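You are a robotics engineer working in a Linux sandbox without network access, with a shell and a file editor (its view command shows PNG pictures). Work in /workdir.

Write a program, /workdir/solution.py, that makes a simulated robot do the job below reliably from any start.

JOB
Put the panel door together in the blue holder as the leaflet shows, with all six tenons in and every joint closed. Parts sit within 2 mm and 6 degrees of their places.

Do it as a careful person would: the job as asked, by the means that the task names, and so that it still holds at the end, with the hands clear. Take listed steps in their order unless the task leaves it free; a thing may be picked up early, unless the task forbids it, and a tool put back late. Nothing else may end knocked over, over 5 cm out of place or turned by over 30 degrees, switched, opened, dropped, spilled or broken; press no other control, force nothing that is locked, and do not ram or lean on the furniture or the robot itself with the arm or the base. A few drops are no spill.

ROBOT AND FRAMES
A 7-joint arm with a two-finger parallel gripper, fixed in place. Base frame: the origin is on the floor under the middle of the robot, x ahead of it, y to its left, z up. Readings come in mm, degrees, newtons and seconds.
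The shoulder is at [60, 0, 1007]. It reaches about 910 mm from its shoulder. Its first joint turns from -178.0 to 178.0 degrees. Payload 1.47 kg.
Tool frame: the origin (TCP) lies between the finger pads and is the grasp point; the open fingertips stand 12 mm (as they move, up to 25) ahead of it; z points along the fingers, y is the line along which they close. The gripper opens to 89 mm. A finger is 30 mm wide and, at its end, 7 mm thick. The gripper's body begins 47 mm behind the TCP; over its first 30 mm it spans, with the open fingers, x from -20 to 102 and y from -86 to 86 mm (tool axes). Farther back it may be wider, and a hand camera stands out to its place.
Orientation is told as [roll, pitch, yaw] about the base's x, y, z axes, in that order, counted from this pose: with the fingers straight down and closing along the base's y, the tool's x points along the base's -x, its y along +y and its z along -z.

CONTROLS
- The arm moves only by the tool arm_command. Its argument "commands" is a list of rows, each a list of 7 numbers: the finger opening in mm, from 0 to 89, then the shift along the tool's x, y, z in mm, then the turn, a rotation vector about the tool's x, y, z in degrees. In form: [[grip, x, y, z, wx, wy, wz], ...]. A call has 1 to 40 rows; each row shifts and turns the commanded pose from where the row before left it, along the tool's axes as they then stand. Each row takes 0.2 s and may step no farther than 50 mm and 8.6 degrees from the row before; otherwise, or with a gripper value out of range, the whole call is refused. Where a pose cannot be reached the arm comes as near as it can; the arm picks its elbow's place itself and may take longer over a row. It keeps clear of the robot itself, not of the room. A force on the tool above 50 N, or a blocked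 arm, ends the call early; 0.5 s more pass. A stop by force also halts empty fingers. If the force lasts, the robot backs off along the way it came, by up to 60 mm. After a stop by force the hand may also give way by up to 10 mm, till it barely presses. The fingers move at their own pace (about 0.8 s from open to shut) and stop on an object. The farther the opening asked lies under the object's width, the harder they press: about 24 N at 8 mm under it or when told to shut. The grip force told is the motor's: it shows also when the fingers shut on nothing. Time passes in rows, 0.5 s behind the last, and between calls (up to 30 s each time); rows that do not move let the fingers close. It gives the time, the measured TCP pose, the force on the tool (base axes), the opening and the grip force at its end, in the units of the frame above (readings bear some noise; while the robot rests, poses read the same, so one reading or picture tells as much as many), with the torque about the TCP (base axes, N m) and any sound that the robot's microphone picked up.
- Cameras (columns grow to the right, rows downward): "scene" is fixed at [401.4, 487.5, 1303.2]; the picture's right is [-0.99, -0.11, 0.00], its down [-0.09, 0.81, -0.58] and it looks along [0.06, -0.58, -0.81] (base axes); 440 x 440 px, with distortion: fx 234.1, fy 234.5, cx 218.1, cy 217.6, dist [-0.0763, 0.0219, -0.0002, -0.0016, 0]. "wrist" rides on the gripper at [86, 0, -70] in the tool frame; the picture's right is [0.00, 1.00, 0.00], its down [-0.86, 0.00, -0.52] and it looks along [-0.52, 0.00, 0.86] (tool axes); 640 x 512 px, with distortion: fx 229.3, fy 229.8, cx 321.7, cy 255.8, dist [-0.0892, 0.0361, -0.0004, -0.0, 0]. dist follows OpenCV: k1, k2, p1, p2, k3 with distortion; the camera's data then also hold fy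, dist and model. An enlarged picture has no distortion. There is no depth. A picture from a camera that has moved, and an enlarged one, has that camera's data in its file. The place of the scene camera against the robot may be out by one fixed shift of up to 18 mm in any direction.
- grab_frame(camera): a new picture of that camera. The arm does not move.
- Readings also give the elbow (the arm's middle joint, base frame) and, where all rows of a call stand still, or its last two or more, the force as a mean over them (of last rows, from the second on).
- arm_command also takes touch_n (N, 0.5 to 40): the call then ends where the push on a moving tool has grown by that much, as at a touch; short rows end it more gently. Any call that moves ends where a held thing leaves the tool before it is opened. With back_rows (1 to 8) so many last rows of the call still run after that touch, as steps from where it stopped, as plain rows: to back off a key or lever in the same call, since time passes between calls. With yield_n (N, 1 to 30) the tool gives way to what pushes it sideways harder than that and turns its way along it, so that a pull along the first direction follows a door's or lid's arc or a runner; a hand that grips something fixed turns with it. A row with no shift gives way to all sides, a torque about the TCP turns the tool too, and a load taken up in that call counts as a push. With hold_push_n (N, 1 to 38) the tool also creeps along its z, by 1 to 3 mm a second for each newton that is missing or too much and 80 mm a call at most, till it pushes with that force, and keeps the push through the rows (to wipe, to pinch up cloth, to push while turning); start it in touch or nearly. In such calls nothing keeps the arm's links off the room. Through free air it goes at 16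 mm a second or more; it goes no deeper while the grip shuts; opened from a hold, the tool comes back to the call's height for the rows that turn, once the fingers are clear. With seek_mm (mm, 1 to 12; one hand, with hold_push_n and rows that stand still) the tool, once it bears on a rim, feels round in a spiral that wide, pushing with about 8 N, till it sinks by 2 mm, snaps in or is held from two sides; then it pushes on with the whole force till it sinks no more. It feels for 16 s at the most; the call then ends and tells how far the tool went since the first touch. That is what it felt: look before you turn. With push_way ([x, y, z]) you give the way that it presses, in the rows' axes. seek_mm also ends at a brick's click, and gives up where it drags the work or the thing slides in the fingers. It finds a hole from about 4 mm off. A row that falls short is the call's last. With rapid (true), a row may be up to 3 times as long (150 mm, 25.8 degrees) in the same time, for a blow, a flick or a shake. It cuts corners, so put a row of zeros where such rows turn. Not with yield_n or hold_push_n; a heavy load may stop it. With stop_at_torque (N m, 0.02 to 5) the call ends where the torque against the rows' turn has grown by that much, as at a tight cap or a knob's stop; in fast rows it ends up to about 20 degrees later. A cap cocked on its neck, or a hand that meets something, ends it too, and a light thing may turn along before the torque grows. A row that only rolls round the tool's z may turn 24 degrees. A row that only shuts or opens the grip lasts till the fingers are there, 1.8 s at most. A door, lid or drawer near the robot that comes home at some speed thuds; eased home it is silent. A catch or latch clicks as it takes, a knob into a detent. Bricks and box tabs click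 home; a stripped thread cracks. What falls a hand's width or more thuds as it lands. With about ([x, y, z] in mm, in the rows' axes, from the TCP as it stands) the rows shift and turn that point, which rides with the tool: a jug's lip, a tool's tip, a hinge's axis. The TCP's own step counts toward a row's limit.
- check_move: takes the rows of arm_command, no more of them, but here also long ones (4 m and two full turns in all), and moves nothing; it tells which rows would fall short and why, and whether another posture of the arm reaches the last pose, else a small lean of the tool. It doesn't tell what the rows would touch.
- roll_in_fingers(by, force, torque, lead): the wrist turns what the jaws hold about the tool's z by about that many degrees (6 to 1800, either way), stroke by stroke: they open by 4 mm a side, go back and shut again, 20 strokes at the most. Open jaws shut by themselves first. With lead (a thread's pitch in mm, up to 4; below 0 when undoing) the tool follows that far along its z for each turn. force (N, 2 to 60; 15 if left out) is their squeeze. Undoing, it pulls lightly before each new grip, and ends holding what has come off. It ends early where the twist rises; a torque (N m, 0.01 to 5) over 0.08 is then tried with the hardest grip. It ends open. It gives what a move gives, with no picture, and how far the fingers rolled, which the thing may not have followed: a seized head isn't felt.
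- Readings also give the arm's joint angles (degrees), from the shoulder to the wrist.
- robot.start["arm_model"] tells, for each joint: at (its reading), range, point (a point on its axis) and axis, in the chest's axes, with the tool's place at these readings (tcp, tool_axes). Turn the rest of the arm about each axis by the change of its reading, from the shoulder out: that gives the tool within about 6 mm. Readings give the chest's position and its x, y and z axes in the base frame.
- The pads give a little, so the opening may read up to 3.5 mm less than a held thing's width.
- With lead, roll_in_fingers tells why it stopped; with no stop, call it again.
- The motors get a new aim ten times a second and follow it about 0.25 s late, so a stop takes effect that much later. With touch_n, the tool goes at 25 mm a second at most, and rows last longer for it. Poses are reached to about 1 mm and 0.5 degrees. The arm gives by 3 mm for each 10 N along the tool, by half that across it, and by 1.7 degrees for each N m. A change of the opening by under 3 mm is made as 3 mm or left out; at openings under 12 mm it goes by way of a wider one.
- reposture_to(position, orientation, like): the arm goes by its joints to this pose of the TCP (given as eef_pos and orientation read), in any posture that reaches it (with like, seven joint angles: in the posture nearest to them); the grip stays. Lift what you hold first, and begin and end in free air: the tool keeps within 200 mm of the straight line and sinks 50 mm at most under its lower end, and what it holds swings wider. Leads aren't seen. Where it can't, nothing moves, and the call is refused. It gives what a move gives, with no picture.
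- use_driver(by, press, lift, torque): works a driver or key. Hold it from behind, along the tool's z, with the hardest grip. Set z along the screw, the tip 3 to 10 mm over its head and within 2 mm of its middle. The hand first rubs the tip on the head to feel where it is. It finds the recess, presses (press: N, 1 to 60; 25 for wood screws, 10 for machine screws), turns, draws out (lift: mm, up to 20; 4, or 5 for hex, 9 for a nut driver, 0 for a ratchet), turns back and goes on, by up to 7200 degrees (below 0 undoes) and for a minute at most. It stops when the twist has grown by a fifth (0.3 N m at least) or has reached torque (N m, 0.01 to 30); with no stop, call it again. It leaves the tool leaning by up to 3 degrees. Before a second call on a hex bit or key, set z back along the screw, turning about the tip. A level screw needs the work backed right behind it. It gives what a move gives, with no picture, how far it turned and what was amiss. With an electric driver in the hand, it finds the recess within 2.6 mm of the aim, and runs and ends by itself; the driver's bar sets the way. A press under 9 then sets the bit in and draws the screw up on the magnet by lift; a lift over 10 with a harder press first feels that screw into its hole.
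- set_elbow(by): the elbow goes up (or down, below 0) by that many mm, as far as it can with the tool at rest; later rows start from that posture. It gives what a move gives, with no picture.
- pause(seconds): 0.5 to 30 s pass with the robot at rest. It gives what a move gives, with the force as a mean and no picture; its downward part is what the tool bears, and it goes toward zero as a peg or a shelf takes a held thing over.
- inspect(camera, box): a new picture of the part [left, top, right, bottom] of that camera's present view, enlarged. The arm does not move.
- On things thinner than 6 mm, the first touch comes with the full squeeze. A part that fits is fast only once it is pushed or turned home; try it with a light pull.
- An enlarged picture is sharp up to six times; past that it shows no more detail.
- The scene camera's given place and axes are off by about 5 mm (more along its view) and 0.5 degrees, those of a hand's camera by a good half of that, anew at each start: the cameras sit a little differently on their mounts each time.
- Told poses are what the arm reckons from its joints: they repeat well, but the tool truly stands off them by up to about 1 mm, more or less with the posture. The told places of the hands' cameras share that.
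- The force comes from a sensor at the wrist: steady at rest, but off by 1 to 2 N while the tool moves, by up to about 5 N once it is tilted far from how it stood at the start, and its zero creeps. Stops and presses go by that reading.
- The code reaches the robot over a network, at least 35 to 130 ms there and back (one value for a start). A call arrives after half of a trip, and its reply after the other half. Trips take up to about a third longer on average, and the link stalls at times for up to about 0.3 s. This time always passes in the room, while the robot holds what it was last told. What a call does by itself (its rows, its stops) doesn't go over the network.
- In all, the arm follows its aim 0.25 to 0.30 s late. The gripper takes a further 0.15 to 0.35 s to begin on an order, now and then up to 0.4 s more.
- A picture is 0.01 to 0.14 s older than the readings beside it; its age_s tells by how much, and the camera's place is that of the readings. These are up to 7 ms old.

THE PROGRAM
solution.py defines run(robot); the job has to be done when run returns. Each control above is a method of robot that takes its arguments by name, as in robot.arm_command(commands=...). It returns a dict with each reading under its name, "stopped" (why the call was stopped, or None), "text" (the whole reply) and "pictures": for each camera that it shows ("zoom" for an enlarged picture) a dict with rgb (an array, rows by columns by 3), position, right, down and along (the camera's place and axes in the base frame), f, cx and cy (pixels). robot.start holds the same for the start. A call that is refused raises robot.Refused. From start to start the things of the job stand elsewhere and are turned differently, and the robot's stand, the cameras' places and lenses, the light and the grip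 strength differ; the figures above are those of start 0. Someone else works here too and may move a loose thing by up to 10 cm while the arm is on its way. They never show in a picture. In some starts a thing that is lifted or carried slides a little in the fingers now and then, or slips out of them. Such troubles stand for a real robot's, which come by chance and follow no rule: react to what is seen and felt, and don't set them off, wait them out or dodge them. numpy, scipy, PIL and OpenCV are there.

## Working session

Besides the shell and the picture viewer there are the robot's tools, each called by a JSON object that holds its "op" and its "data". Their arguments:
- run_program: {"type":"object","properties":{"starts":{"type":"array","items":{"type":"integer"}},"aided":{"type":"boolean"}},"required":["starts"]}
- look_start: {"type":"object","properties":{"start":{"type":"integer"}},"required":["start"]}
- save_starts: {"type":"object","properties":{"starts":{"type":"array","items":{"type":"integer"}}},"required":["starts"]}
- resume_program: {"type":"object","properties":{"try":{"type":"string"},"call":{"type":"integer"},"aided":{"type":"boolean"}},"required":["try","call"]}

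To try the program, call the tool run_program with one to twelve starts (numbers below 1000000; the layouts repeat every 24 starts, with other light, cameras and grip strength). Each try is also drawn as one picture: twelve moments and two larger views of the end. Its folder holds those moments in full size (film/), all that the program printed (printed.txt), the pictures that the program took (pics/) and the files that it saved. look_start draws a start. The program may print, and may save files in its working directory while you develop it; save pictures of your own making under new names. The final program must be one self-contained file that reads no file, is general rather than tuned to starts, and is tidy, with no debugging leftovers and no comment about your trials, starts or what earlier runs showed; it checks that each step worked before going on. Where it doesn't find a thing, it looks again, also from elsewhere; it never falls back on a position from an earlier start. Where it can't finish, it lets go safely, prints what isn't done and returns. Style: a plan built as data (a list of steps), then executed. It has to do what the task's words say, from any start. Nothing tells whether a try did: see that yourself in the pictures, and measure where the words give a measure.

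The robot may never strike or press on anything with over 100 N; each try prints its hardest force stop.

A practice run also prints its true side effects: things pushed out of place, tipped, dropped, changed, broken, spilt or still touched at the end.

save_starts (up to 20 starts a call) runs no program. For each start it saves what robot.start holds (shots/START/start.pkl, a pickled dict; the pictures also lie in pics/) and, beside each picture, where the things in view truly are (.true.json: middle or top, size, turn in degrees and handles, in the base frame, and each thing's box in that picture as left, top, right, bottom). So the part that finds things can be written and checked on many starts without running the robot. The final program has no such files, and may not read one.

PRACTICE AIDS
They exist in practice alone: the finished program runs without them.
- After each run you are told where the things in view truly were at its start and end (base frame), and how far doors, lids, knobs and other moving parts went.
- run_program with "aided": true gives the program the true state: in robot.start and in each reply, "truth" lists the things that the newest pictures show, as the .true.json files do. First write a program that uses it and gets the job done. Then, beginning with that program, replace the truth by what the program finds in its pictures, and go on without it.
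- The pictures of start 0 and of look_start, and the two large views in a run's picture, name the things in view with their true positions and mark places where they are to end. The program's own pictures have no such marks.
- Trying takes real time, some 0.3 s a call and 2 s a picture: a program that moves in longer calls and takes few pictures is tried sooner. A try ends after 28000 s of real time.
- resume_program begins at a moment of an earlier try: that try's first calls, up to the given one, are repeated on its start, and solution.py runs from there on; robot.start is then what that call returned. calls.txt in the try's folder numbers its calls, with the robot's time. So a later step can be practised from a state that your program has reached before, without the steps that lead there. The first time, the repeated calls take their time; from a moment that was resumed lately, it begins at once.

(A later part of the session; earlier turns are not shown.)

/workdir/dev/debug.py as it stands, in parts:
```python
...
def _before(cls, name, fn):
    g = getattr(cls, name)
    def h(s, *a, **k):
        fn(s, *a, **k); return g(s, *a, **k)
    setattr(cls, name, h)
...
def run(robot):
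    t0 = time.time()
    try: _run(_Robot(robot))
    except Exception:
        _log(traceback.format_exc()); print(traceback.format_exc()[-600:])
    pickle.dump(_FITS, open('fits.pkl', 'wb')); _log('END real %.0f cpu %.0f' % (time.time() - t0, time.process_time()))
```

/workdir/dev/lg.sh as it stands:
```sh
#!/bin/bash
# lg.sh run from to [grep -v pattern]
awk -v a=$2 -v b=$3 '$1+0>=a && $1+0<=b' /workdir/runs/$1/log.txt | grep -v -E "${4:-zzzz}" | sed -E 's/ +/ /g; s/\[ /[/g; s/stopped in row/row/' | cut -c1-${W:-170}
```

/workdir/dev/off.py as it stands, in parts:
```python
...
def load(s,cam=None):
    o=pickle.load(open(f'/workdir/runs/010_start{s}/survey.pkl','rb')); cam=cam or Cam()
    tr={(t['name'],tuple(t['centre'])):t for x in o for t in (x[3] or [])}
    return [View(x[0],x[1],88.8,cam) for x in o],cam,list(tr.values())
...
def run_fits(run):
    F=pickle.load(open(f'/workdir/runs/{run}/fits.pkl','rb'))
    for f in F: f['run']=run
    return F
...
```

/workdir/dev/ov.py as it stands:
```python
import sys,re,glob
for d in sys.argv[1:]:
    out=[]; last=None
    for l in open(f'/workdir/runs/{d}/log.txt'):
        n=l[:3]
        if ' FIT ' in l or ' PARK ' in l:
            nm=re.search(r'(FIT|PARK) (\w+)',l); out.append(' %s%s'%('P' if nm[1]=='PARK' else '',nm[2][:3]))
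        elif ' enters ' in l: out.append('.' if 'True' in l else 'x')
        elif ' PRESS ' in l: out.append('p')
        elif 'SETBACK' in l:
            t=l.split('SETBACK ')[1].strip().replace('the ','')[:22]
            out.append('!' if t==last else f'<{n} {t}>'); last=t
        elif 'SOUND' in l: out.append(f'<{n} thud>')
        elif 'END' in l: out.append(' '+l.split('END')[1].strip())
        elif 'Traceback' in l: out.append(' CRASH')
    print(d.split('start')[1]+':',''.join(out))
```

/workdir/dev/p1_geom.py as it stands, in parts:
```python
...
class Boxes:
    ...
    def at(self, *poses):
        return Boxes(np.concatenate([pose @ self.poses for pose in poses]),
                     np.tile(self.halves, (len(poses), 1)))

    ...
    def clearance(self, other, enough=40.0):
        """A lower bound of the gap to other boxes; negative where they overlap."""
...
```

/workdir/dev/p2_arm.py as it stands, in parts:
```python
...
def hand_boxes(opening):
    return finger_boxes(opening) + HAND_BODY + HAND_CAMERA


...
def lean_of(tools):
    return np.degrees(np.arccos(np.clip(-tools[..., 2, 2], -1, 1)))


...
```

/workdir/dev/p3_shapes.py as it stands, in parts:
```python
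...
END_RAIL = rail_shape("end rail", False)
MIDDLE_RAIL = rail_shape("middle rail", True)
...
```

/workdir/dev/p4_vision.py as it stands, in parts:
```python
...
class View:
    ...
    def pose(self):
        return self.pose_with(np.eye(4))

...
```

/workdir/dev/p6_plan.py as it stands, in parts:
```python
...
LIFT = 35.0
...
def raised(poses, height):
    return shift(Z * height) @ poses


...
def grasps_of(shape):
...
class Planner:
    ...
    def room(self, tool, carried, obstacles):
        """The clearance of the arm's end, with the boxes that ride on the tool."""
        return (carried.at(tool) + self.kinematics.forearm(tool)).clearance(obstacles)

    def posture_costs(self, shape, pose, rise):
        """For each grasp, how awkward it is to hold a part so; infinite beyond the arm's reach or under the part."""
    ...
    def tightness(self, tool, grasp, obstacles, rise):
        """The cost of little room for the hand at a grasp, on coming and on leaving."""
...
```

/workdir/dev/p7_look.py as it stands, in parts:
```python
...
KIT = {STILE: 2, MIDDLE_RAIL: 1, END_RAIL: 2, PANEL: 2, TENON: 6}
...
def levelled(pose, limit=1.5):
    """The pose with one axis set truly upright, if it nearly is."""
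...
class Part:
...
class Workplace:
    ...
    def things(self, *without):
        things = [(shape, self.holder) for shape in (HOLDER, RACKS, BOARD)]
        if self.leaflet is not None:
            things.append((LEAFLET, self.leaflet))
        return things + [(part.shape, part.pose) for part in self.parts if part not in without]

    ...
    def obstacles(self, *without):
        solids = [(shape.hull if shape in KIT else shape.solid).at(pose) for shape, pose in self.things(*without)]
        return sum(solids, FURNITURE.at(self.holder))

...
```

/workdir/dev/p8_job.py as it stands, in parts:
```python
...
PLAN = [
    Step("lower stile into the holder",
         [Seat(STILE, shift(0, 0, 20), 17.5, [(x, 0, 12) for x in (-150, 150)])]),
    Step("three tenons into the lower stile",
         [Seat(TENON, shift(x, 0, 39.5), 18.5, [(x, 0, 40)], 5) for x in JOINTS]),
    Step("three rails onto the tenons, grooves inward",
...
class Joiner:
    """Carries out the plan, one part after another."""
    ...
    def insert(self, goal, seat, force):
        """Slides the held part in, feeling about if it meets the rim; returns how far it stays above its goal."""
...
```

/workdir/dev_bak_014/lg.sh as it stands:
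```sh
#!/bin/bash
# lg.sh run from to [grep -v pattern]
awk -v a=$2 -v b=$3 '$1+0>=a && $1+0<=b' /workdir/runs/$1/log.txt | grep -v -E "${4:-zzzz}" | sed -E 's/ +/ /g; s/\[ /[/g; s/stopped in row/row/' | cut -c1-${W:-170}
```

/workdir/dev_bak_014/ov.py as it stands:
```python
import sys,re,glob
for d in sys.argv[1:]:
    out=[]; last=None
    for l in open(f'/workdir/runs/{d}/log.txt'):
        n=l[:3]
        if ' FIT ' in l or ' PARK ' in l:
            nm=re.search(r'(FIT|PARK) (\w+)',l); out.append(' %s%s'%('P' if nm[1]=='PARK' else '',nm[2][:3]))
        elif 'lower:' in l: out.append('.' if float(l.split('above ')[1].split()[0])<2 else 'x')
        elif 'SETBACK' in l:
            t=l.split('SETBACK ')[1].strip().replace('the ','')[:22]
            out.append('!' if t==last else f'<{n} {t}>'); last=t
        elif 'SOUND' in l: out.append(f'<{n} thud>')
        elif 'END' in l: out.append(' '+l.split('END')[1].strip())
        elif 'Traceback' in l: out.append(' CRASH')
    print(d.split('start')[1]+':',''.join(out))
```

{"op": "run_program", "data": {"starts": [24,25,26,27,29,30,32,44], "aided": true}}

```text
start 24: the program ran to its end; ended at 461 s after 221 calls; force stops 0; side effects: none; picture: runs/015_start24/film.png
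truly, at the start (base frame, mm): door stile middle [605.0, 71.0, 769.0], turned 103.0 degrees; door stile middle [535.0, 80.0, 769.0], turned -90.0 degrees; end rail middle [783.0, 205.0, 811.0], turned -77.0 degrees; middle rail middle [733.0, 318.0, 811.0], turned -34.0 degrees; end rail middle [746.0, 457.0, 811.0], turned -11.0 degrees; loose tenon middle [520.0, 415.0, 767.0], turned -90.0 degrees; loose tenon middle [520.0, 365.0, 767.0], turned -90.0 degrees; loose tenon middle [520.0, 315.0, 767.0], turned -90.0 degrees; loose tenon middle [575.0, 415.0, 767.0], turned -90.0 degrees; loose tenon middle [575.0, 365.0, 767.0], turned -90.0 degrees; loose tenon middle [575.0, 315.0, 767.0], turned -90.0 degrees; door panel middle [582.0, -220.0, 818.0], turned -90.0 degrees; door panel middle [682.0, -220.0, 818.0], turned -90.0 degrees; door parts board middle [645.0, 80.0, 755.0], turned -90.0 degrees; door holder middle [705.0, 80.0, 763.0], turned -90.0 degrees
truly, at the end (base frame, mm): door stile middle [706.0, 80.0, 779.0], turned -90.0 degrees; door stile middle [535.0, 80.0, 769.0], turned -90.0 degrees; end rail middle [779.0, 285.0, 769.0], turned 3.0 degrees; middle rail middle [755.0, 385.0, 777.0], turned -14.0 degrees; end rail middle [706.0, 229.0, 861.0], turned -90.0 degrees; loose tenon middle [705.0, -70.0, 799.0], turned 90.0 degrees; loose tenon middle [520.0, 365.0, 767.0], turned -90.0 degrees; loose tenon middle [520.0, 315.0, 767.0], turned -90.0 degrees; loose tenon middle [706.0, 80.0, 799.0], turned -90.0 degrees; loose tenon middle [575.0, 365.0, 767.0], turned -90.0 degrees; door panel middle [582.0, -220.0, 818.0], turned -90.0 degrees; door panel middle [682.0, -220.0, 818.0], turned -90.0 degrees
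Setback: the arm was stopped on its way (stopped in row 5: the held thing left the tool; the commanded pose is now the measured one).
Setback: the end rail slipped out of the fingers.
Setback: no middle rail can be taken as it lies.
Setback: no middle rail can be taken as it lies.
Setback: no middle rail can be taken as it lies.
Not done: three rails onto the tenons, grooves inward.
Not done: two panels down the grooves.
Not done: three tenons into the rails.
Not done: upper stile onto the tenons.
Not done: closing the joints.

start 25: the program ran to its end; ended at 110 s after 36 calls; force stops 0; side effects: none; picture: runs/015_start25/film.png
truly, at the start (base frame, mm): door stile middle [610.0, 80.0, 769.0], turned -90.0 degrees; door stile middle [535.0, 80.0, 769.0], turned -90.0 degrees; end rail middle [644.0, 448.0, 811.0], turned -19.0 degrees; middle rail middle [750.0, 438.0, 811.0], turned -78.0 degrees; end rail middle [870.0, 351.0, 793.0], turned -5.0 degrees; loose tenon middle [520.0, 415.0, 767.0], turned -90.0 degrees; loose tenon middle [520.0, 365.0, 767.0], turned -90.0 degrees; loose tenon middle [520.0, 315.0, 767.0], turned -90.0 degrees; loose tenon middle [575.0, 415.0, 767.0], turned -90.0 degrees; loose tenon middle [575.0, 365.0, 767.0], turned -90.0 degrees; loose tenon middle [575.0, 315.0, 767.0], turned -90.0 degrees; door panel middle [582.0, -220.0, 818.0], turned -90.0 degrees; door panel middle [682.0, -220.0, 818.0], turned -90.0 degrees; door parts board middle [645.0, 80.0, 755.0], turned -90.0 degrees; door holder middle [705.0, 80.0, 763.0], turned -90.0 degrees
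truly, at the end (base frame, mm): door stile middle [610.0, 80.0, 769.0], turned -90.0 degrees; door stile middle [535.0, 80.0, 769.0], turned -90.0 degrees; end rail middle [644.0, 448.0, 811.0], turned -19.0 degrees; middle rail middle [750.0, 438.0, 811.0], turned -78.0 degrees; end rail middle [870.0, 351.0, 793.0], turned -5.0 degrees; loose tenon middle [520.0, 415.0, 767.0], turned -90.0 degrees; loose tenon middle [520.0, 365.0, 767.0], turned -90.0 degrees; loose tenon middle [520.0, 315.0, 767.0], turned -90.0 degrees; loose tenon middle [575.0, 415.0, 767.0], turned -90.0 degrees; loose tenon middle [575.0, 365.0, 767.0], turned -90.0 degrees; loose tenon middle [575.0, 315.0, 767.0], turned -90.0 degrees; door panel middle [582.0, -220.0, 818.0], turned -90.0 degrees; door panel middle [682.0, -220.0, 818.0], turned -90.0 degrees; door parts board middle [645.0, 80.0, 755.0], turned -90.0 degrees; door holder middle [705.0, 80.0, 763.0], turned -90.0 degrees; door leaflet middle [969.0, 131.0, 873.0], turned -96.0 degrees
828, in search
    seeds = self.hull(points)
  File "solution.py", line 802, in hull
    here = self.at(index, points)
  File "solution.py", line 795, in at
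    values, depth = np.moveaxis(sample(self.maps[index], view.project(points)), -1, 0)
                                ~~~~~~^^^^^^^^^^^^^^^^^^^^^^^^^^^^^^^^^^^^^^^^
  File "solution.py", line 561, in sample
    values = cv2.remap(image, grid, None, cv2.INTER_LINEAR, borderMode=cv2.BORDER_REPLICATE)
cv2.error: OpenCV(4.12.0) /io/opencv/modules/imgproc/src/imgwarp.cpp:1703: error: (-215:Assertion failed) !_map1.empty() in function 'remap'

start 26: the program ran to its end; ended at 81 s after 28 calls; force stops 0; side effects: none; picture: runs/015_start26/film.png
truly, at the start (base frame, mm): door stile middle [440.0, -65.0, 769.0], turned -90.0 degrees; door stile middle [385.0, -20.0, 769.0], turned -90.0 degrees; end rail middle [638.0, 6.0, 811.0], turned 88.0 degrees; middle rail middle [645.0, 218.0, 811.0], turned 13.0 degrees; end rail middle [531.0, 336.0, 811.0], turned -112.0 degrees; loose tenon middle [370.0, 315.0, 767.0], turned -90.0 degrees; loose tenon middle [370.0, 265.0, 767.0], turned -90.0 degrees; loose tenon middle [370.0, 215.0, 767.0], turned -90.0 degrees; loose tenon middle [425.0, 315.0, 767.0], turned -90.0 degrees; loose tenon middle [425.0, 265.0, 767.0], turned -90.0 degrees; loose tenon middle [425.0, 215.0, 767.0], turned -90.0 degrees; door panel middle [432.0, -320.0, 818.0], turned -90.0 degrees; door panel middle [532.0, -320.0, 818.0], turned -90.0 degrees; door holder middle [555.0, -20.0, 763.0], turned -90.0 degrees; door parts board middle [495.0, -20.0, 755.0], turned -90.0 degrees; door leaflet middle [793.0, 71.0, 873.0], turned -90.0 degrees
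truly, at the end (base frame, mm): door stile middle [440.0, -65.0, 769.0], turned -90.0 degrees; door stile middle [385.0, -20.0, 769.0], turned -90.0 degrees; end rail middle [638.0, 6.0, 811.0], turned 88.0 degrees; middle rail middle [645.0, 218.0, 811.0], turned 13.0 degrees; end rail middle [531.0, 336.0, 811.0], turned -112.0 degrees; loose tenon middle [370.0, 315.0, 767.0], turned -90.0 degrees; loose tenon middle [370.0, 265.0, 767.0], turned -90.0 degrees; loose tenon middle [370.0, 215.0, 767.0], turned -90.0 degrees; loose tenon middle [425.0, 315.0, 767.0], turned -90.0 degrees; loose tenon middle [425.0, 265.0, 767.0], turned -90.0 degrees; loose tenon middle [425.0, 215.0, 767.0], turned -90.0 degrees; door panel middle [432.0, -320.0, 818.0], turned -90.0 degrees; door panel middle [532.0, -320.0, 818.0], turned -90.0 degrees; door parts board middle [495.0, -20.0, 755.0], turned -90.0 degrees
828, in search
    seeds = self.hull(points)
  File "solution.py", line 802, in hull
    here = self.at(index, points)
  File "solution.py", line 795, in at
    values, depth = np.moveaxis(sample(self.maps[index], view.project(points)), -1, 0)
                                ~~~~~~^^^^^^^^^^^^^^^^^^^^^^^^^^^^^^^^^^^^^^^^
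  File "solution.py", line 561, in sample
    values = cv2.remap(image, grid, None, cv2.INTER_LINEAR, borderMode=cv2.BORDER_REPLICATE)
cv2.error: OpenCV(4.12.0) /io/opencv/modules/imgproc/src/imgwarp.cpp:1703: error: (-215:Assertion failed) !_map1.empty() in function 'remap'

start 27: the program ran to its end; ended at 713 s after 363 calls; force stops 0; side effects: none; picture: runs/015_start27/film.png
truly, at the start (base frame, mm): door stile middle [510.0, 30.0, 769.0], turned -90.0 degrees; door stile middle [435.0, 30.0, 769.0], turned -90.0 degrees; end rail middle [561.0, 450.0, 802.0], turned 127.0 degrees; middle rail middle [724.0, 386.0, 802.0], turned -87.0 degrees; end rail middle [670.0, 417.0, 811.0], turned 75.0 degrees; loose tenon middle [420.0, 365.0, 767.0], turned -90.0 degrees; loose tenon middle [420.0, 315.0, 767.0], turned -90.0 degrees; loose tenon middle [420.0, 265.0, 767.0], turned -90.0 degrees; loose tenon middle [475.0, 365.0, 767.0], turned -90.0 degrees; loose tenon middle [475.0, 315.0, 767.0], turned -90.0 degrees; loose tenon middle [475.0, 265.0, 767.0], turned -90.0 degrees; door panel middle [482.0, -270.0, 818.0], turned -90.0 degrees; door panel middle [582.0, -270.0, 818.0], turned -90.0 degrees; door parts board middle [545.0, 30.0, 755.0], turned -90.0 degrees; door holder middle [605.0, 30.0, 763.0], turned -90.0 degrees
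truly, at the end (base frame, mm): door stile middle [606.0, 30.0, 779.0], turned 90.0 degrees; door stile middle [606.0, 31.0, 944.0], turned 90.0 degrees; end rail middle [606.0, 180.0, 861.0], turned -90.0 degrees; middle rail middle [605.0, 30.0, 861.0], turned -91.0 degrees; end rail middle [606.0, -119.0, 861.0], turned 90.0 degrees; door panel middle [605.0, -44.0, 861.0], turned -90.0 degrees; door panel middle [606.0, 105.0, 861.0], turned 90.0 degrees; door parts board middle [545.0, 30.0, 755.0], turned -90.0 degrees; door holder middle [605.0, 30.0, 763.0], turned -90.0 degrees
The door is put together.

start 29: the program ran to its end; ended at 910 s after 486 calls; force stops 0; side effects: none; picture: runs/015_start29/film.png
truly, at the start (base frame, mm): door stile middle [510.0, 80.0, 769.0], turned -90.0 degrees; door stile middle [435.0, 80.0, 769.0], turned -90.0 degrees; end rail middle [550.0, 325.0, 811.0], turned -175.0 degrees; middle rail middle [797.0, 430.0, 750.0], turned 104.0 degrees; end rail middle [699.0, 316.0, 811.0], turned -175.0 degrees; loose tenon middle [420.0, 415.0, 767.0], turned -90.0 degrees; loose tenon middle [420.0, 365.0, 767.0], turned -90.0 degrees; loose tenon middle [420.0, 315.0, 767.0], turned -90.0 degrees; loose tenon middle [475.0, 415.0, 767.0], turned -90.0 degrees; loose tenon middle [475.0, 365.0, 767.0], turned -90.0 degrees; loose tenon middle [475.0, 315.0, 767.0], turned -90.0 degrees; door panel middle [482.0, -220.0, 818.0], turned -90.0 degrees; door panel middle [582.0, -220.0, 818.0], turned -90.0 degrees; door parts board middle [545.0, 80.0, 755.0], turned -90.0 degrees
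truly, at the end (base frame, mm): door stile middle [605.0, 79.0, 779.0], turned -90.0 degrees; door stile middle [606.0, 80.0, 944.0], turned -90.0 degrees; end rail middle [606.0, -71.0, 861.0], turned 90.0 degrees; middle rail middle [605.0, 79.0, 861.0], turned -91.0 degrees; end rail middle [606.0, 230.0, 861.0], turned -90.0 degrees; door panel middle [606.0, 4.0, 861.0], turned 90.0 degrees; door panel middle [606.0, 154.0, 861.0], turned 90.0 degrees
Setback: the stile does not go home.
Setback: a part has left the door.
Setback: no stile can be taken as it lies.
Setback: no stile can be taken as it lies.
Setback: no stile can be taken as it lies.
Not done: lower stile into the holder.

start 30: the program ran to its end; ended at 460 s after 219 calls; force stops 0; side effects: none; picture: runs/015_start30/film.png
truly, at the start (base frame, mm): door stile middle [560.0, 30.0, 769.0], turned -90.0 degrees; door stile middle [485.0, 30.0, 769.0], turned -90.0 degrees; end rail middle [482.0, 457.0, 802.0], turned -116.0 degrees; middle rail middle [756.0, 380.0, 811.0], turned 98.0 degrees; end rail middle [832.0, 313.0, 750.0], turned 90.0 degrees; loose tenon middle [470.0, 365.0, 767.0], turned -90.0 degrees; loose tenon middle [470.0, 315.0, 767.0], turned -90.0 degrees; loose tenon middle [470.0, 265.0, 767.0], turned -90.0 degrees; loose tenon middle [525.0, 365.0, 767.0], turned -90.0 degrees; loose tenon middle [525.0, 315.0, 767.0], turned -90.0 degrees; loose tenon middle [525.0, 265.0, 767.0], turned -90.0 degrees; door panel middle [532.0, -270.0, 818.0], turned -90.0 degrees; door panel middle [632.0, -270.0, 818.0], turned -90.0 degrees
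truly, at the end (base frame, mm): door stile middle [655.0, 29.0, 779.0], turned 90.0 degrees; door stile middle [485.0, 30.0, 769.0], turned -90.0 degrees; end rail middle [656.0, -121.0, 861.0], turned 90.0 degrees; middle rail middle [656.0, 28.0, 861.0], turned 90.0 degrees; end rail middle [832.0, 313.0, 750.0], turned 90.0 degrees; loose tenon middle [470.0, 365.0, 767.0], turned -90.0 degrees; loose tenon middle [525.0, 365.0, 767.0], turned -90.0 degrees; loose tenon middle [655.0, 179.0, 799.0], turned -89.0 degrees; loose tenon middle [525.0, 265.0, 767.0], turned -90.0 degrees; door panel middle [532.0, -270.0, 818.0], turned -90.0 degrees; door panel middle [632.0, -270.0, 818.0], turned -90.0 degrees
Setback: no end rail can be taken as it lies.
Setback: no end rail can be taken as it lies.
Setback: no end rail can be taken as it lies.
Setback: no end rail can be taken as it lies.
Not done: three rails onto the tenons, grooves inward.
Not done: two panels down the grooves.
Not done: three tenons into the rails.
Not done: upper stile onto the tenons.
Not done: closing the joints.

start 32: the program ran to its end; ended at 110 s after 36 calls; force stops 0; side effects: none; picture: runs/015_start32/film.png
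truly, at the start (base frame, mm): door stile middle [610.0, 80.0, 769.0], turned -90.0 degrees; door stile middle [535.0, 80.0, 769.0], turned -90.0 degrees; end rail middle [787.0, 130.0, 811.0], turned -148.0 degrees; middle rail middle [752.0, 318.0, 811.0], turned 58.0 degrees; end rail middle [738.0, 437.0, 811.0], turned 13.0 degrees; loose tenon middle [520.0, 415.0, 767.0], turned -90.0 degrees; loose tenon middle [520.0, 365.0, 767.0], turned -90.0 degrees; loose tenon middle [520.0, 315.0, 767.0], turned -90.0 degrees; loose tenon middle [575.0, 415.0, 767.0], turned -90.0 degrees; loose tenon middle [575.0, 365.0, 767.0], turned -90.0 degrees; loose tenon middle [575.0, 315.0, 767.0], turned -90.0 degrees; door panel middle [582.0, -220.0, 818.0], turned -90.0 degrees; door panel middle [682.0, -220.0, 818.0], turned -90.0 degrees; door parts board middle [645.0, 80.0, 755.0], turned -90.0 degrees; door holder middle [705.0, 80.0, 763.0], turned -90.0 degrees
truly, at the end (base frame, mm): door stile middle [610.0, 80.0, 769.0], turned -90.0 degrees; door stile middle [535.0, 80.0, 769.0], turned -90.0 degrees; end rail middle [787.0, 130.0, 811.0], turned -148.0 degrees; middle rail middle [752.0, 318.0, 811.0], turned 58.0 degrees; end rail middle [738.0, 437.0, 811.0], turned 13.0 degrees; loose tenon middle [520.0, 415.0, 767.0], turned -90.0 degrees; loose tenon middle [520.0, 365.0, 767.0], turned -90.0 degrees; loose tenon middle [520.0, 315.0, 767.0], turned -90.0 degrees; loose tenon middle [575.0, 415.0, 767.0], turned -90.0 degrees; loose tenon middle [575.0, 365.0, 767.0], turned -90.0 degrees; loose tenon middle [575.0, 315.0, 767.0], turned -90.0 degrees; door panel middle [582.0, -220.0, 818.0], turned -90.0 degrees; door panel middle [682.0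, -220.0, 818.0], turned -90.0 degrees; door parts board middle [645.0, 80.0, 755.0], turned -90.0 degrees; door holder middle [705.0, 80.0, 763.0], turned -90.0 degrees
828, in search
    seeds = self.hull(points)
  File "solution.py", line 802, in hull
    here = self.at(index, points)
  File "solution.py", line 795, in at
    values, depth = np.moveaxis(sample(self.maps[index], view.project(points)), -1, 0)
                                ~~~~~~^^^^^^^^^^^^^^^^^^^^^^^^^^^^^^^^^^^^^^^^
  File "solution.py", line 561, in sample
    values = cv2.remap(image, grid, None, cv2.INTER_LINEAR, borderMode=cv2.BORDER_REPLICATE)
cv2.error: OpenCV(4.12.0) /io/opencv/modules/imgproc/src/imgwarp.cpp:1703: error: (-215:Assertion failed) !_map1.empty() in function 'remap'

start 44: the program ran to its end; ended at 730 s after 372 calls; force stops 0; side effects: none; picture: runs/015_start44/film.png
truly, at the start (base frame, mm): door stile middle [519.0, -24.0, 769.0], turned 98.0 degrees; door stile middle [435.0, 30.0, 769.0], turned -90.0 degrees; end rail middle [561.0, 262.0, 811.0], turned 16.0 degrees; middle rail middle [794.0, 413.0, 760.0], turned -179.0 degrees; end rail middle [631.0, 266.0, 811.0], turned 116.0 degrees; loose tenon middle [420.0, 365.0, 767.0], turned -90.0 degrees; loose tenon middle [420.0, 315.0, 767.0], turned -90.0 degrees; loose tenon middle [420.0, 265.0, 767.0], turned -90.0 degrees; loose tenon middle [475.0, 365.0, 767.0], turned -90.0 degrees; loose tenon middle [475.0, 315.0, 767.0], turned -90.0 degrees; loose tenon middle [475.0, 265.0, 767.0], turned -90.0 degrees; door panel middle [482.0, -270.0, 818.0], turned -90.0 degrees; door panel middle [582.0, -270.0, 818.0], turned -90.0 degrees; door parts board middle [545.0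, 30.0, 755.0], turned -90.0 degrees; door holder middle [605.0, 30.0, 763.0], turned -90.0 degrees
truly, at the end (base frame, mm): door stile middle [605.0, 30.0, 779.0], turned -90.0 degrees; door stile middle [605.0, 29.0, 944.0], turned 90.0 degrees; end rail middle [604.0, -120.0, 861.0], turned 90.0 degrees; middle rail middle [605.0, 30.0, 862.0], turned 90.0 degrees; end rail middle [606.0, 180.0, 861.0], turned -89.0 degrees; door panel middle [605.0, -45.0, 861.0], turned -90.0 degrees; door panel middle [606.0, 105.0, 861.0], turned 90.0 degrees; door holder middle [605.0, 30.0, 763.0], turned -90.0 degrees; door parts board middle [545.0, 30.0, 755.0], turned -90.0 degrees; door leaflet middle [839.0, -45.0, 873.0], turned -88.0 degrees
The door is put together.
```

```bash
cd /workdir/dev; python ov.py $(cd ../runs; ls -d 015_*) | cut -c1-330; for s in 25 26 32; do grep -E "look_for|STOCK" ../runs/015_start$s/log.txt | sed -E 's/ +/ /g; s/\[ /[/g' | cut -c1-110; done
```

```text
24:  sti. ten. ten. tenx. end. Pend<161 arm was stopped on its><162 end rail slipped out o><196 no middle rail can be >!! real 620 cpu 144
25:  CRASH real 240 cpu 67
26:  CRASH real 205 cpu 48
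27:  sti. ten. ten. ten. mid. end. end. pan.p pan. ten. ten. tenxx. stix.p real 954 cpu 121
29:  stixxxxxx.p<098 stile does not go home> sti. ten. ten. ten. Pmid. endx. end. mid. pan.p pan.p ten. ten. ten. sti.p<449 a part has left door><461 no stile can be taken >!! real 1300 cpu 188
30:  stix. tenxx.p ten. ten. mid. end.<182 no end rail can be tak>!!! real 610 cpu 127
32:  CRASH real 250 cpu 65
44:  stix. ten. ten. ten. midx. end. end. pan.p pan.p ten. ten. ten. sti.p real 988 cpu 121
020 34 fit look_for tenon [18, 20] [0.75 0.37 -0.11 0.79 0.8 -0.41] sup 0.78 n 355
020 34 fit look_for tenon [18, 20] [0.28 0.52 -0.29 1.01 0.57 -0.34] sup 0.76 n 338
020 34 fit look_for tenon [18, 20] [0.11 0.64 -0.32 1.2 1.14 -0.34] sup 0.77 n 333
020 34 fit look_for tenon [18, 20] [1.11 0.12 -0.11 0.6 0.03 -0.42] sup 0.75 n 344
020 34 fit look_for tenon [18, 20] [1.37 0.03 -1.03 0.36 0.38 0.06] sup 0.75 n 317
020 34 fit look_for tenon [18, 20] [0.53 0.33 0.19 0.69 -0.07 -0.61] sup 0.79 n 314
024 44 fit look_for panel [22, 24] [0.92 -0.68 -0.89 2.14 0.09 -0.09] sup 0.92 n 706
024 44 fit look_for panel [22, 24] [0.66 -0.71 0.65 2.06 -0.05 -0.02] sup 0.91 n 695
020 34 fit look_for tenon [18, 20] [1.51 0.7 -0.8 0.79 1.07 -0.44] sup 0.78 n 353
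020 34 fit look_for tenon [18, 20] [2.15 0.6 -1.77 0.15 0.14 -0.02] sup 0.76 n 328
020 34 fit look_for tenon [18, 20] [0.67 0.93 -1.2 1.21 1.6 -0.23] sup 0.83 n 328
020 34 fit look_for tenon [18, 20] [1.93 0.34 -0.79 0.39 -0.03 -0.32] sup 0.78 n 342
020 34 fit look_for tenon [18, 20] [1.24 0.59 -0.7 1.06 1.17 -0.77] sup 0.72 n 322
020 34 fit look_for tenon [18, 20] [1.19 0.67 -0.51 1.06 -0.14 -0.11] sup 0.79 n 304
024 44 fit look_for panel [22, 24] [0.69 -0.51 -0.45 1.82 0.14 -0.07] sup 0.87 n 693
024 44 fit look_for panel [22, 24] [0.63 -0.69 0.68 2.08 0.03 -0.04] sup 0.93 n 687
020 33 fit look_for tenon [18, 20] [0.59 0.25 0.42 0.48 0.05 -0.3 ] sup 0.86 n 352
020 33 fit look_for tenon [18, 20] [0.16 0.33 0.23 0.49 0.97 -0.37] sup 0.83 n 340
020 33 fit look_for tenon [18, 20] [0.26 0.42 0.11 0.58 0.69 -0.18] sup 0.87 n 332
020 33 fit look_for tenon [18, 20] [0.63 0.09 0.41 0.15 -0.34 -0.27] sup 0.81 n 346
020 33 fit look_for tenon [18, 20] [0.36 0.28 0.55 0.55 0.43 -0.49] sup 0.75 n 319
020 33 fit look_for tenon [18, 20] [0.55 0.08 0.39 -0.2 -0.46 -0.42] sup 0.85 n 314
024 43 fit look_for panel [22, 24] [0.7 -0.82 1.1 1.89 0.01 -0.12] sup 0.90 n 704
024 43 fit look_for panel [22, 24] [0.56 -0.71 1.62 2.07 -0.06 -0.06] sup 0.91 n 695
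```

```bash
cd /workdir/dev; W=150 ./lg.sh 015_start24 120 200 "fit |settled|votes"; echo; W=150 ./lg.sh 015_start29 385 440 "examine|settled|votes"
```

```text
120 252 TRUTH loose tenon [706. 80. 824.] {'yaw': -90.0, 'tilt': 1}
126 259 TRUTH loose tenon [706. 80. 812.] {'yaw': -90.0, 'tilt': 0}
126 259 lower: above 14.63 off [0.39 -0.4 ] dF [-0.1 0.1 0.1] dT [-0.01 0.01 -0.01]
127 260 lower: above 11.43 off [0.49 -0.4 ] dF [0. 0. 0.1] dT [0.02 0. -0.01]
127 260 enters True
128 262 TRUTH loose tenon [706. 80. 802.] {'yaw': -90.0, 'tilt': 0}
128 262 lower: above 4.73 off [0.39 -0.3 ] dF [-0.1 0. 0.1] dT [-0. 0. -0.01]
130 265 TRUTH loose tenon [706. 80. 799.] {'yaw': -90.0, 'tilt': 0}
131 265 released [0.29 -0.17 1.24]
131 265 FIT end rail@[745.8 457.4 811.6] yaw-11 tilt180.0 -> [-150. 0. 102.5] w40 lean 45/45 cost 5.3 [0. 2.89 -54.38]
142 287 TRUTH end rail [746. 457. 848.] {'yaw': -11.0, 'tilt': 0}
142 287 picked gap 40.0 F [0.3 0.2 -1.3] q [6. 72. 52. 45. -12. 48. -57.]
143 292 TRUTH end rail [705. 229. 893.] {'yaw': -91.0, 'tilt': 0}
145 293 TRUTH end rail [706. 230. 882.] {'yaw': -91.0, 'tilt': 0}
146 295 TRUTH end rail [706. 230. 876.] {'yaw': -91.0, 'tilt': 0}
146 295 lower: above 13.98 off [0.17 0.47] dF [0. 0.1 0.2] dT [-0.02 -0.02 -0.01]
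147 296 lower: above 10.08 off [0.07 -0.43] dF [-0.1 0.2 0.2] dT [-0.04 0. -0.01]
147 296 enters True
148 298 TRUTH end rail [706. 229. 862.] {'yaw': -90.0, 'tilt': 0}
148 298 lower: above -0.03 off [1. -0.06] dF [-2.1 -1.2 9. ] dT [-0.04 -0.12 -0.02]
151 302 released [-0.41 0.1 -0.74]
151 302 PARK end rail@[782.8 205.4 811.1] yaw-77 tilt0.0 -> [605.55 0.82 810.98] w40 lean 15/15 cost 1.7
160 316 TRUTH end rail [783. 205. 847.] {'yaw': -77.0, 'tilt': 0}
160 316 picked gap 40.0 F [0. 0.2 -0.6] q [7. 52. 17. 58. -16. 58. 10.]
161 318 TRUTH end rail [779. 285. 769.] {'yaw': 3.0, 'tilt': 90}
161 318 TRUTH middle rail [755. 385. 777.] {'yaw': -14.0, 'tilt': 90}
161 318 stop: row 5: the held thing left the tool; the commanded pose is now the measured one [0.1 0.4 -0.1] gap 0.0
161 318 SETBACK the arm was stopped on its way (row 5: the held thing left the tool; the commanded pose is now the measured one)
162 320 SETBACK the end rail slipped out of the fingers
174 337 fill middle rail [733. 318. 811.] -0.03
196 393 STOCK [705.33 81.1 758.48] True ['panel@[682.4 -219.9 817.8] yaw-90 tilt2.0', 'panel@[582.3 -220.1 818.2] yaw-90 tilt2.2', 'stile@[535.1 80.8 
196 393 SETBACK no middle rail can be taken as it lies

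385 706 TRUTH loose tenon [606. -70. 938.] {'yaw': 90.0, 'tilt': 0}
385 706 lower: above 15.76 off [0.28 -0.19] dF [-0.2 -0.2 0.1] dT [0.02 0.04 0. ]
386 708 TRUTH loose tenon [606. -70. 934.] {'yaw': 90.0, 'tilt': 0}
386 708 lower: above 11.16 off [0.18 -0.24] dF [0.1 -0.2 0.1] dT [0. -0.02 0.01]
386 708 enters True
387 709 TRUTH loose tenon [606. -70. 929.] {'yaw': 90.0, 'tilt': 0}
387 709 lower: above 5.66 off [0.08 -0.39] dF [-0.3 -0.1 -0.5] dT [0.05 -0.02 0.01]
388 711 TRUTH loose tenon [606. -70. 924.] {'yaw': 89.0, 'tilt': 0}
390 712 fit release tenon [390] [-0.24 -0.12 0.91 -0.34 0. -1.23] sup 0.96 n 221
390 712 released [0.12 -0.24 0.91]
390 712 FIT tenon@[475.4 365.6 766.5] yaw-90 tilt0.0 -> [-150. 0. 164.5] w8 lean 0/0 cost 1.1 [0.86 0. 10.91]
392 720 fit measure_seat assembly [392] [1.77 -0.68 0.2 -0.02 0. 0.07] sup 0.88 n 289
397 727 fit refit tenon [394, 397] [0.29 -1.01 1.2 0.02 0.74 -0.02] sup 0.94 n 509
397 727 fit refit tenon [394, 397] [0.72 -0.01 0.19 0. 0. -0.03] sup 0.95 n 505
401 735 TRUTH loose tenon [475. 365. 802.] {'yaw': -90.0, 'tilt': 0}
401 735 picked gap 8.1 F [0.3 0.2 -0.1] q [22. 27. 21. 107. -13. 48. -40.]
402 738 TRUTH loose tenon [606. 230. 956.] {'yaw': -90.0, 'tilt': 0}
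403 738 fit measure_grip tenon [403] [-0.43 -0.05 0.91 -0.77 0.15 0.34] sup 0.93 n 352
403 738 fit measure_grip tenon [403] [-0.35 -0.06 0.85 -0.74 0.36 0.3 ] sup 0.92 n 352
404 740 TRUTH loose tenon [605. 230. 945.] {'yaw': -90.0, 'tilt': 1}
405 741 TRUTH loose tenon [606. 230. 938.] {'yaw': -90.0, 'tilt': 1}
405 741 lower: above 15.12 off [0.31 0.52] dF [-0.2 0.3 0.3] dT [-0.02 -0.03 -0. ]
406 743 TRUTH loose tenon [606. 230. 933.] {'yaw': -90.0, 'tilt': 1}
406 743 lower: above 10.42 off [0.11 0.62] dF [0. 0.1 0. ] dT [-0.01 -0.02 -0. ]
406 743 enters True
407 744 TRUTH loose tenon [606. 230. 929.] {'yaw': -90.0, 'tilt': 1}
407 744 lower: above 5.92 off [0.21 0.82] dF [-0.4 -0.1 -0.1] dT [-0.05 0.03 0. ]
408 746 TRUTH loose tenon [606. 230. 924.] {'yaw': -90.0, 'tilt': 0}
410 747 fit release tenon [410] [-0.42 0.15 0.5 -0.06 -0.03 -0.15] sup 0.95 n 227
410 747 released [0.15 0.42 0.5 ]
410 747 FIT stile@[436.5 81. 768.2] yaw90 tilt180.0 -> [0. 0. 185.] w20 lean 0/0 cost 1.1 [0.22 0. -9.81]
414 753 fit measure_seat assembly [412, 414] [2.2 -1.14 0.15 -0.06 -0.02 -0.28] sup 0.88 n 539
421 764 fit refit stile [416, 418, 421] [-1.94 -1.9 0.38 -0.04 -0.07 0.35] sup 0.91 n 493
421 764 fit refit stile [416, 418, 421] [0.37 -0.01 0.26 -0. -0.01 0. ] sup 0.91 n 493
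425 772 TRUTH door stile [435. 80. 804.] {'yaw': -90.0, 'tilt': 180}
425 772 picked gap 20.0 F [-0.4 0.1 -1.6] q [-4. -2. 16. 146. 1. 36. -79.]
426 775 TRUTH door stile [606. 80. 975.] {'yaw': -90.0, 'tilt': 180}
427 775 fit measure_grip stile [427] [0. -0.49 1.06 0.05 0.01 0.21] sup 0.99 n 118
427 775 fit measure_grip stile [427] [0.07 -0.49 1.04 0.05 0.02 0.21] sup 0.99 n 118
428 776 TRUTH door stile [606. 80. 963.] {'yaw': -90.0, 'tilt': 180}
429 778 TRUTH door stile [606. 80. 958.] {'yaw': -90.0, 'tilt': 180}
429 778 lower: above 14.74 off [0.37 -0.13] dF [-0.2 -0.2 0. ] dT [-0.04 0.03 0.01]
430 779 TRUTH door stile [607. 80. 953.] {'yaw': -90.0, 'tilt': 180}
430 779 lower: above 9.44 off [0.87 0.07] dF [0.1 -0.1 0. ] dT [0.01 -0. 0. ]
430 779 enters True
431 781 TRUTH door stile [608. 80. 944.] {'yaw': -90.0, 'tilt': 180}
431 781 stop: row 8: touch [-0.7 0. 0.6] gap 20.0
431 781 lower: above 0.64 off [1.84 -0.13] dF [-0.7 -0.1 1.8] dT [-0.01 0.01 0.01]
434 784 fit release stile [434] [-0. 0.23 -0.04 0.05 -0.03 -0.16] sup 1.00 n 135
434 784 released [0.23 -0. 0.04]
434 784 PRESS stile@[605.3 79.4 943.8] yaw90 tilt179.9
436 790 TRUTH loose tenon [608. 80. 924.] {'yaw': -90.0, 'tilt': 2}
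436 790 TRUTH loose tenon [609. 230. 924.] {'yaw': -90.0, 'tilt': 2}
```

```bash
cd /workdir/dev; for s in 24 30; do grep STOCK ../runs/015_start$s/log.txt | tail -1 | sed -E 's/ +/ /g; s/\[ /[/g'; done; W=140 ./lg.sh 015_start29 44 125 "examine|settled|votes|refit|look_for|TRUTH"; W=140 ./lg.sh 015_start29 436 462 "examine|settled|votes|refit|look_for"
```

```text
220 440 STOCK [705.33 81.1 758.48] True ['panel@[682.4 -219.9 817.8] yaw-90 tilt2.0', 'panel@[582.3 -220.1 818.2] yaw-90 tilt2.2', 'stile@[535.1 80.8 767.6] yaw90 tilt180.0', 'middle rail@[754.5 386. 777. ] yaw-15 tilt90.0', 'end rail@[778.6 285.9 768.5] yaw123 tilt90.0'] 13
218 446 STOCK [655.5 30.13 758.48] True ['panel@[632.8 -270.3 817.8] yaw-90 tilt2.0', 'panel@[532.8 -270.6 818.8] yaw-90 tilt2.1', 'stile@[485.4 29.9 767.4] yaw90 tilt180.0', 'end rail@[833.8 313.7 747.1] yaw90 tilt90.0'] 13
051 118 picked gap 20.0 F [0.1 0.2 -1.6] q [1. 10. 9. 130. -2. 40. -78.]
053 119 fit measure_grip stile [53] [-0.34 -0.22 0.57 0.08 -0.01 0.26] sup 0.96 n 412
053 119 fit measure_grip stile [53] [-0.47 -0.22 0.67 0.07 -0.02 0.26] sup 0.96 n 413
058 126 lower: above 15.52 off [0.72 -0.4 ] dF [-0.4 -1.6 3.8] dT [0.01 0.32 -0.03]
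058 126 enters False
060 127 fit measure_grip stile [60] [-0.29 0.04 0.77 0.09 0.3 0.01] sup 0.92 n 409
060 127 fit measure_grip stile [60] [0.21 0.06 0.38 0.09 1.23 0.03] sup 0.94 n 406
064 132 lower: above 15.57 off [-0.1 -0.19] dF [-0.4 0.2 1.8] dT [0.01 -0.21 0.06]
064 132 enters False
066 133 fit measure_grip stile [66] [0.04 -0.15 -0.33 0.09 0.06 0.09] sup 0.91 n 406
066 133 fit measure_grip stile [66] [-0.08 -0.14 -0.28 0.1 0.08 0.1 ] sup 0.92 n 407
070 138 lower: above 17.65 off [0.85 -1.02] dF [-2.3 -1.3 6.8] dT [0.13 0.27 -0.03]
070 138 enters False
072 139 fit measure_grip stile [72] [0.19 -0.16 0.06 0.09 0.17 -0.04] sup 0.95 n 397
072 139 fit measure_grip stile [72] [0.44 -0.16 -0.16 0.08 0.55 -0.04] sup 0.94 n 397
075 143 lower: above 15.92 off [0.66 1.3 ] dF [-0.8 -1.1 3.9] dT [-0.01 0.32 -0.04]
075 143 enters False
077 144 fit measure_grip stile [77] [-0.08 -0.01 0.36 0.07 0.36 0.01] sup 0.92 n 397
077 144 fit measure_grip stile [77] [0.42 -0.03 -0.12 0.06 1.33 -0.01] sup 0.91 n 391
082 151 lower: above 14.25 off [0.46 -0.6 ] dF [-2.1 0.5 2.3] dT [0.1 -0.32 0.07]
082 151 enters False
084 152 fit measure_grip stile [84] [0.14 -0.01 -0.15 0.05 0.05 -0.05] sup 0.97 n 394
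084 152 fit measure_grip stile [84] [-0.18 -0.02 0. 0.04 -0.14 -0.05] sup 0.97 n 394
086 155 lower: above 15.40 off [-0.87 0.1 ] dF [0.3 1.2 3.8] dT [0.04 -0.24 -0.03]
086 155 enters False
088 156 fit measure_grip stile [88] [-0.18 0.48 -1.6 -0.09 -0.11 0.03] sup 0.90 n 408
088 156 fit measure_grip stile [88] [-0.75 0.44 -0.19 -0.07 -2.06 -0.01] sup 0.95 n 421
090 159 lower: above 13.40 off [0.49 -2.29] dF [0.5 0.2 0.2] dT [0.06 -0.05 -0.03]
091 161 lower: above 10.50 off [0.29 -2.45] dF [0.1 0.4 0.3] dT [-0.01 -0.07 -0.03]
091 161 enters True
092 162 stop: row 6: touch [-0.1 0.2 0.6] gap 20.0
092 162 lower: above 6.90 off [0.49 -2.47] dF [-0.4 0.4 2.1] dT [0.02 -0.3 0.01]
095 165 fit release stile [95] [-0.2 0.09 5.37 -0.03 -0.14 -0.02] sup 0.92 n 379
095 165 released [-0.09 -0.21 5.37]
095 165 PRESS stile@[604.6 79.7 778.6] yaw90 tilt0.0
097 171 stop: row 11: touch [-0.3 -0.5 1.7] gap 0.0
098 172 SETBACK the stile does not go home
110 190 STOCK [606.43 81.59 758.66] True ['panel@[583.9 -218.9 818.6] yaw-90 tilt2.1', 'panel@[483.8 -219.4 818.4] yaw-90 tilt2.4', 'stile@[
110 190 FIT stile@[604.6 79.7 786. ] yaw90 tilt0.0 -> [0. 0. 20.] w20 lean 0/0 cost 0.3 [0.22 0. 9.81]
114 209 fit measure_seat assembly [112, 114] [1.46 -1.99 -0.09 0.04 -0.01 -0.19] sup 0.86 n 431
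125 228 picked gap 20.0 F [0.2 0.2 -0.9] q [-2. 24. 12. 106. -8. 50. -76.]
436 790 TRUTH loose tenon [608. 80. 924.] {'yaw': -90.0, 'tilt': 2}
436 790 TRUTH loose tenon [609. 230. 924.] {'yaw': -90.0, 'tilt': 2}
449 815 fill stile [604. 80. 779.] -0.16
449 815 fill end rail [604. 231. 861.] 0.29
449 815 SETBACK a part has left the door
461 836 fit tell_sides stile [457, 459, 461] [-1.31 -2.5 -0.27 8.04 -0.01 0.1 ] sup 0.92 n 339
461 836 STOCK [606.43 81.59 758.66] True ['stile@[609.3 79.6 779.2] yaw90 tilt8.0'] 13
461 836 SETBACK no stile can be taken as it lies
```

View /workdir/runs/015_start24/film.png

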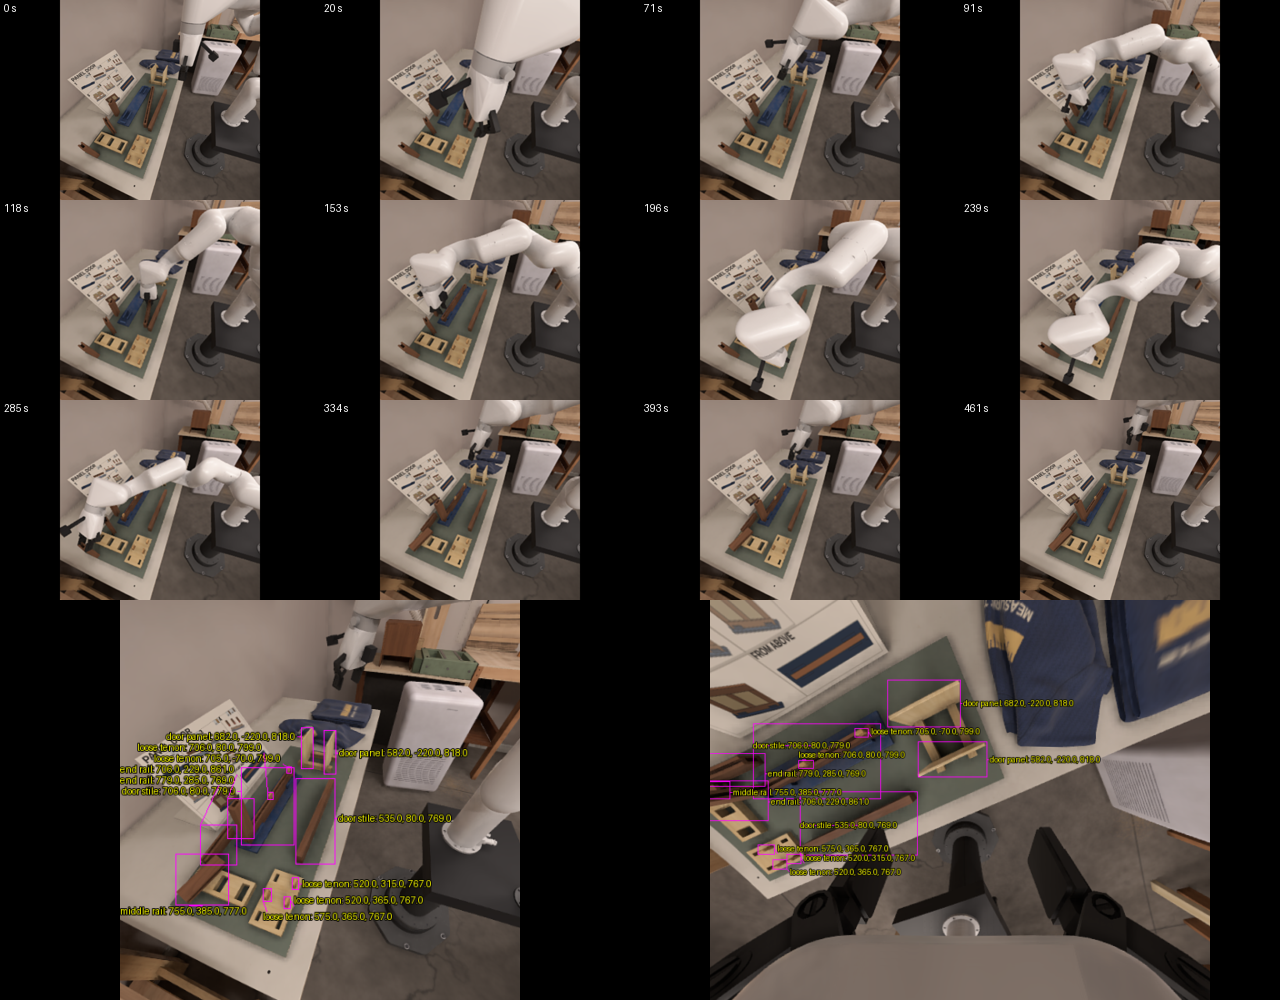

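```bash
cd /workdir/dev; cat >> debug.py <<'E'
_STATES = []
def _dump(s, seats):
    W = s.place; seats_all = [q for st in PLAN for q in st.seats]
    _STATES.append(dict(n=_N[0], holder=W.holder, leaflet=W.leaflet, aim=s.arm.aim, mount=s.camera.mount, tint=s.camera.board_tint,
        parts=[(p.shape.name, p.pose, seats_all.index(p.seat) if p.seat else None) for p in W.parts]))
    pickle.dump(_STATES, open('states.pkl', 'wb'))
_before(Joiner, 'advance', _dump)
E
cat > st.py <<'E'
from off import *
class R:
    class Refused(Exception): pass
SH={s.name:s for s in KIT}; SEATS=[q for st in PLAN for q in st.seats]
def joiner(start):
    r=R(); r.start=pickle.load(open(f'/workdir/shots/{start%24}/start.pkl','rb')); return Joiner(r)
def restore(run,n=None):
    S=pickle.load(open(f'/workdir/runs/{run}/states.pkl','rb')); s=S[-1] if n is None else [s for s in S if s['n']>=n][0]
    j=joiner(int(run.split('start')[1])); W=j.place; W.holder,W.leaflet=s['holder'],s['leaflet']; j.arm.aim=s['aim']
    W.parts=[Part(SH[n],p,None if i is None else SEATS[i]) for n,p,i in s['parts']]; return j
def why(j,part):
    P=j.planner; G=grasps_of(part.shape); c=P.posture_costs(part.shape,part.pose,LIFT); ok=np.nonzero(np.isfinite(c))[0]
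    tools=part.pose@np.array([g.tool for g in G]); print(part.shape.name,part.pose[:3,3],'long axis',part.pose[:3,2],'grasps',len(G),'lean ok',(lean_of(tools)<62).sum(),'reach ok',len(ok))
    obs=j.place.obstacles(part); t=[P.tightness(tools[i],G[i],obs,LIFT) for i in ok]; good=ok[np.isfinite(t)] if len(ok) else []
    print('  free',len(good),sorted(set((int(G[i].width),int(lean_of(tools[i]))) for i in good)))
    if len(ok) and not len(good):
        best=max(ok,key=lambda i:P.room(tools[i],hand_boxes(G[i].opening),obs)); print('  best room',P.room(tools[best],hand_boxes(G[best].opening),obs),G[best].width,lean_of(tools[best]))
        print('  ',[(s.name,round(hand_boxes(G[best].opening).at(tools[best]).clearance(s.solid.at(p)),1)) for s,p in j.place.things(part) if hand_boxes(G[best].opening).at(tools[best]).clearance(s.solid.at(p))<3])
E
cat > /tmp/w.py <<'E'
import sys; sys.path.insert(0,'/workdir/dev')
from st import *
F=run_fits('015_start24'); j=joiner(24); W=j.place
W.holder=levelled([f for f in F if f['who']=='calibrate'][-1]['result']); W.leaflet=[f for f in F if f['who']=='find_leaflet'][-1]['result']
tg=[f for f in F if f['who']=='tell_grooves' and f['n']>170]; print([(f['n'],f['result'][:3,3].round()) for f in tg])
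a=[f for f in tg if f['result'][1,3]>340][-1]['result']; b=[f for f in tg if f['result'][1,3]<340][-1]['result']
W.parts=[Part(MIDDLE_RAIL,levelled(a)),Part(END_RAIL,levelled(b))]+[Part(s.shape,W.holder@s.pose,s) for s in SEATS[:5]]
for p in W.parts[:2]: why(j,p)
W.parts[0].pose=raised(W.parts[0].pose,2); why(j,W.parts[0])
E
python /tmp/w.py
```

```text
[(184, array([755., 387., 776.])), (186, array([755., 388., 776.])), (188, array([754., 386., 777.])), (190, array([754., 386., 777.])), (192, array([755., 386., 777.])), (194, array([779., 288., 768.])), (196, array([779., 286., 769.]))]
middle rail [754.54 385.97 776.98] long axis [0.25 0.97 0.  ] grasps 2784 lean ok 500 reach ok 46
  free 0 []
  best room -14.900516541557906 40.0 30.00000000000036
   [('racks', np.float64(2.2)), ('end rail', np.float64(-8.3)), ('end rail', np.float64(-14.9))]
end rail [778.64 285.87 768.54] long axis [ 0.02  1.   -0.  ] grasps 2784 lean ok 658 reach ok 0
  free 0 []
middle rail [754.54 385.97 778.98] long axis [0.25 0.97 0.  ] grasps 2784 lean ok 500 reach ok 46
  free 0 []
  best room -13.90051654155792 40.0 30.00000000000036
   [('end rail', np.float64(-8.3)), ('end rail', np.float64(-13.9))]
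```

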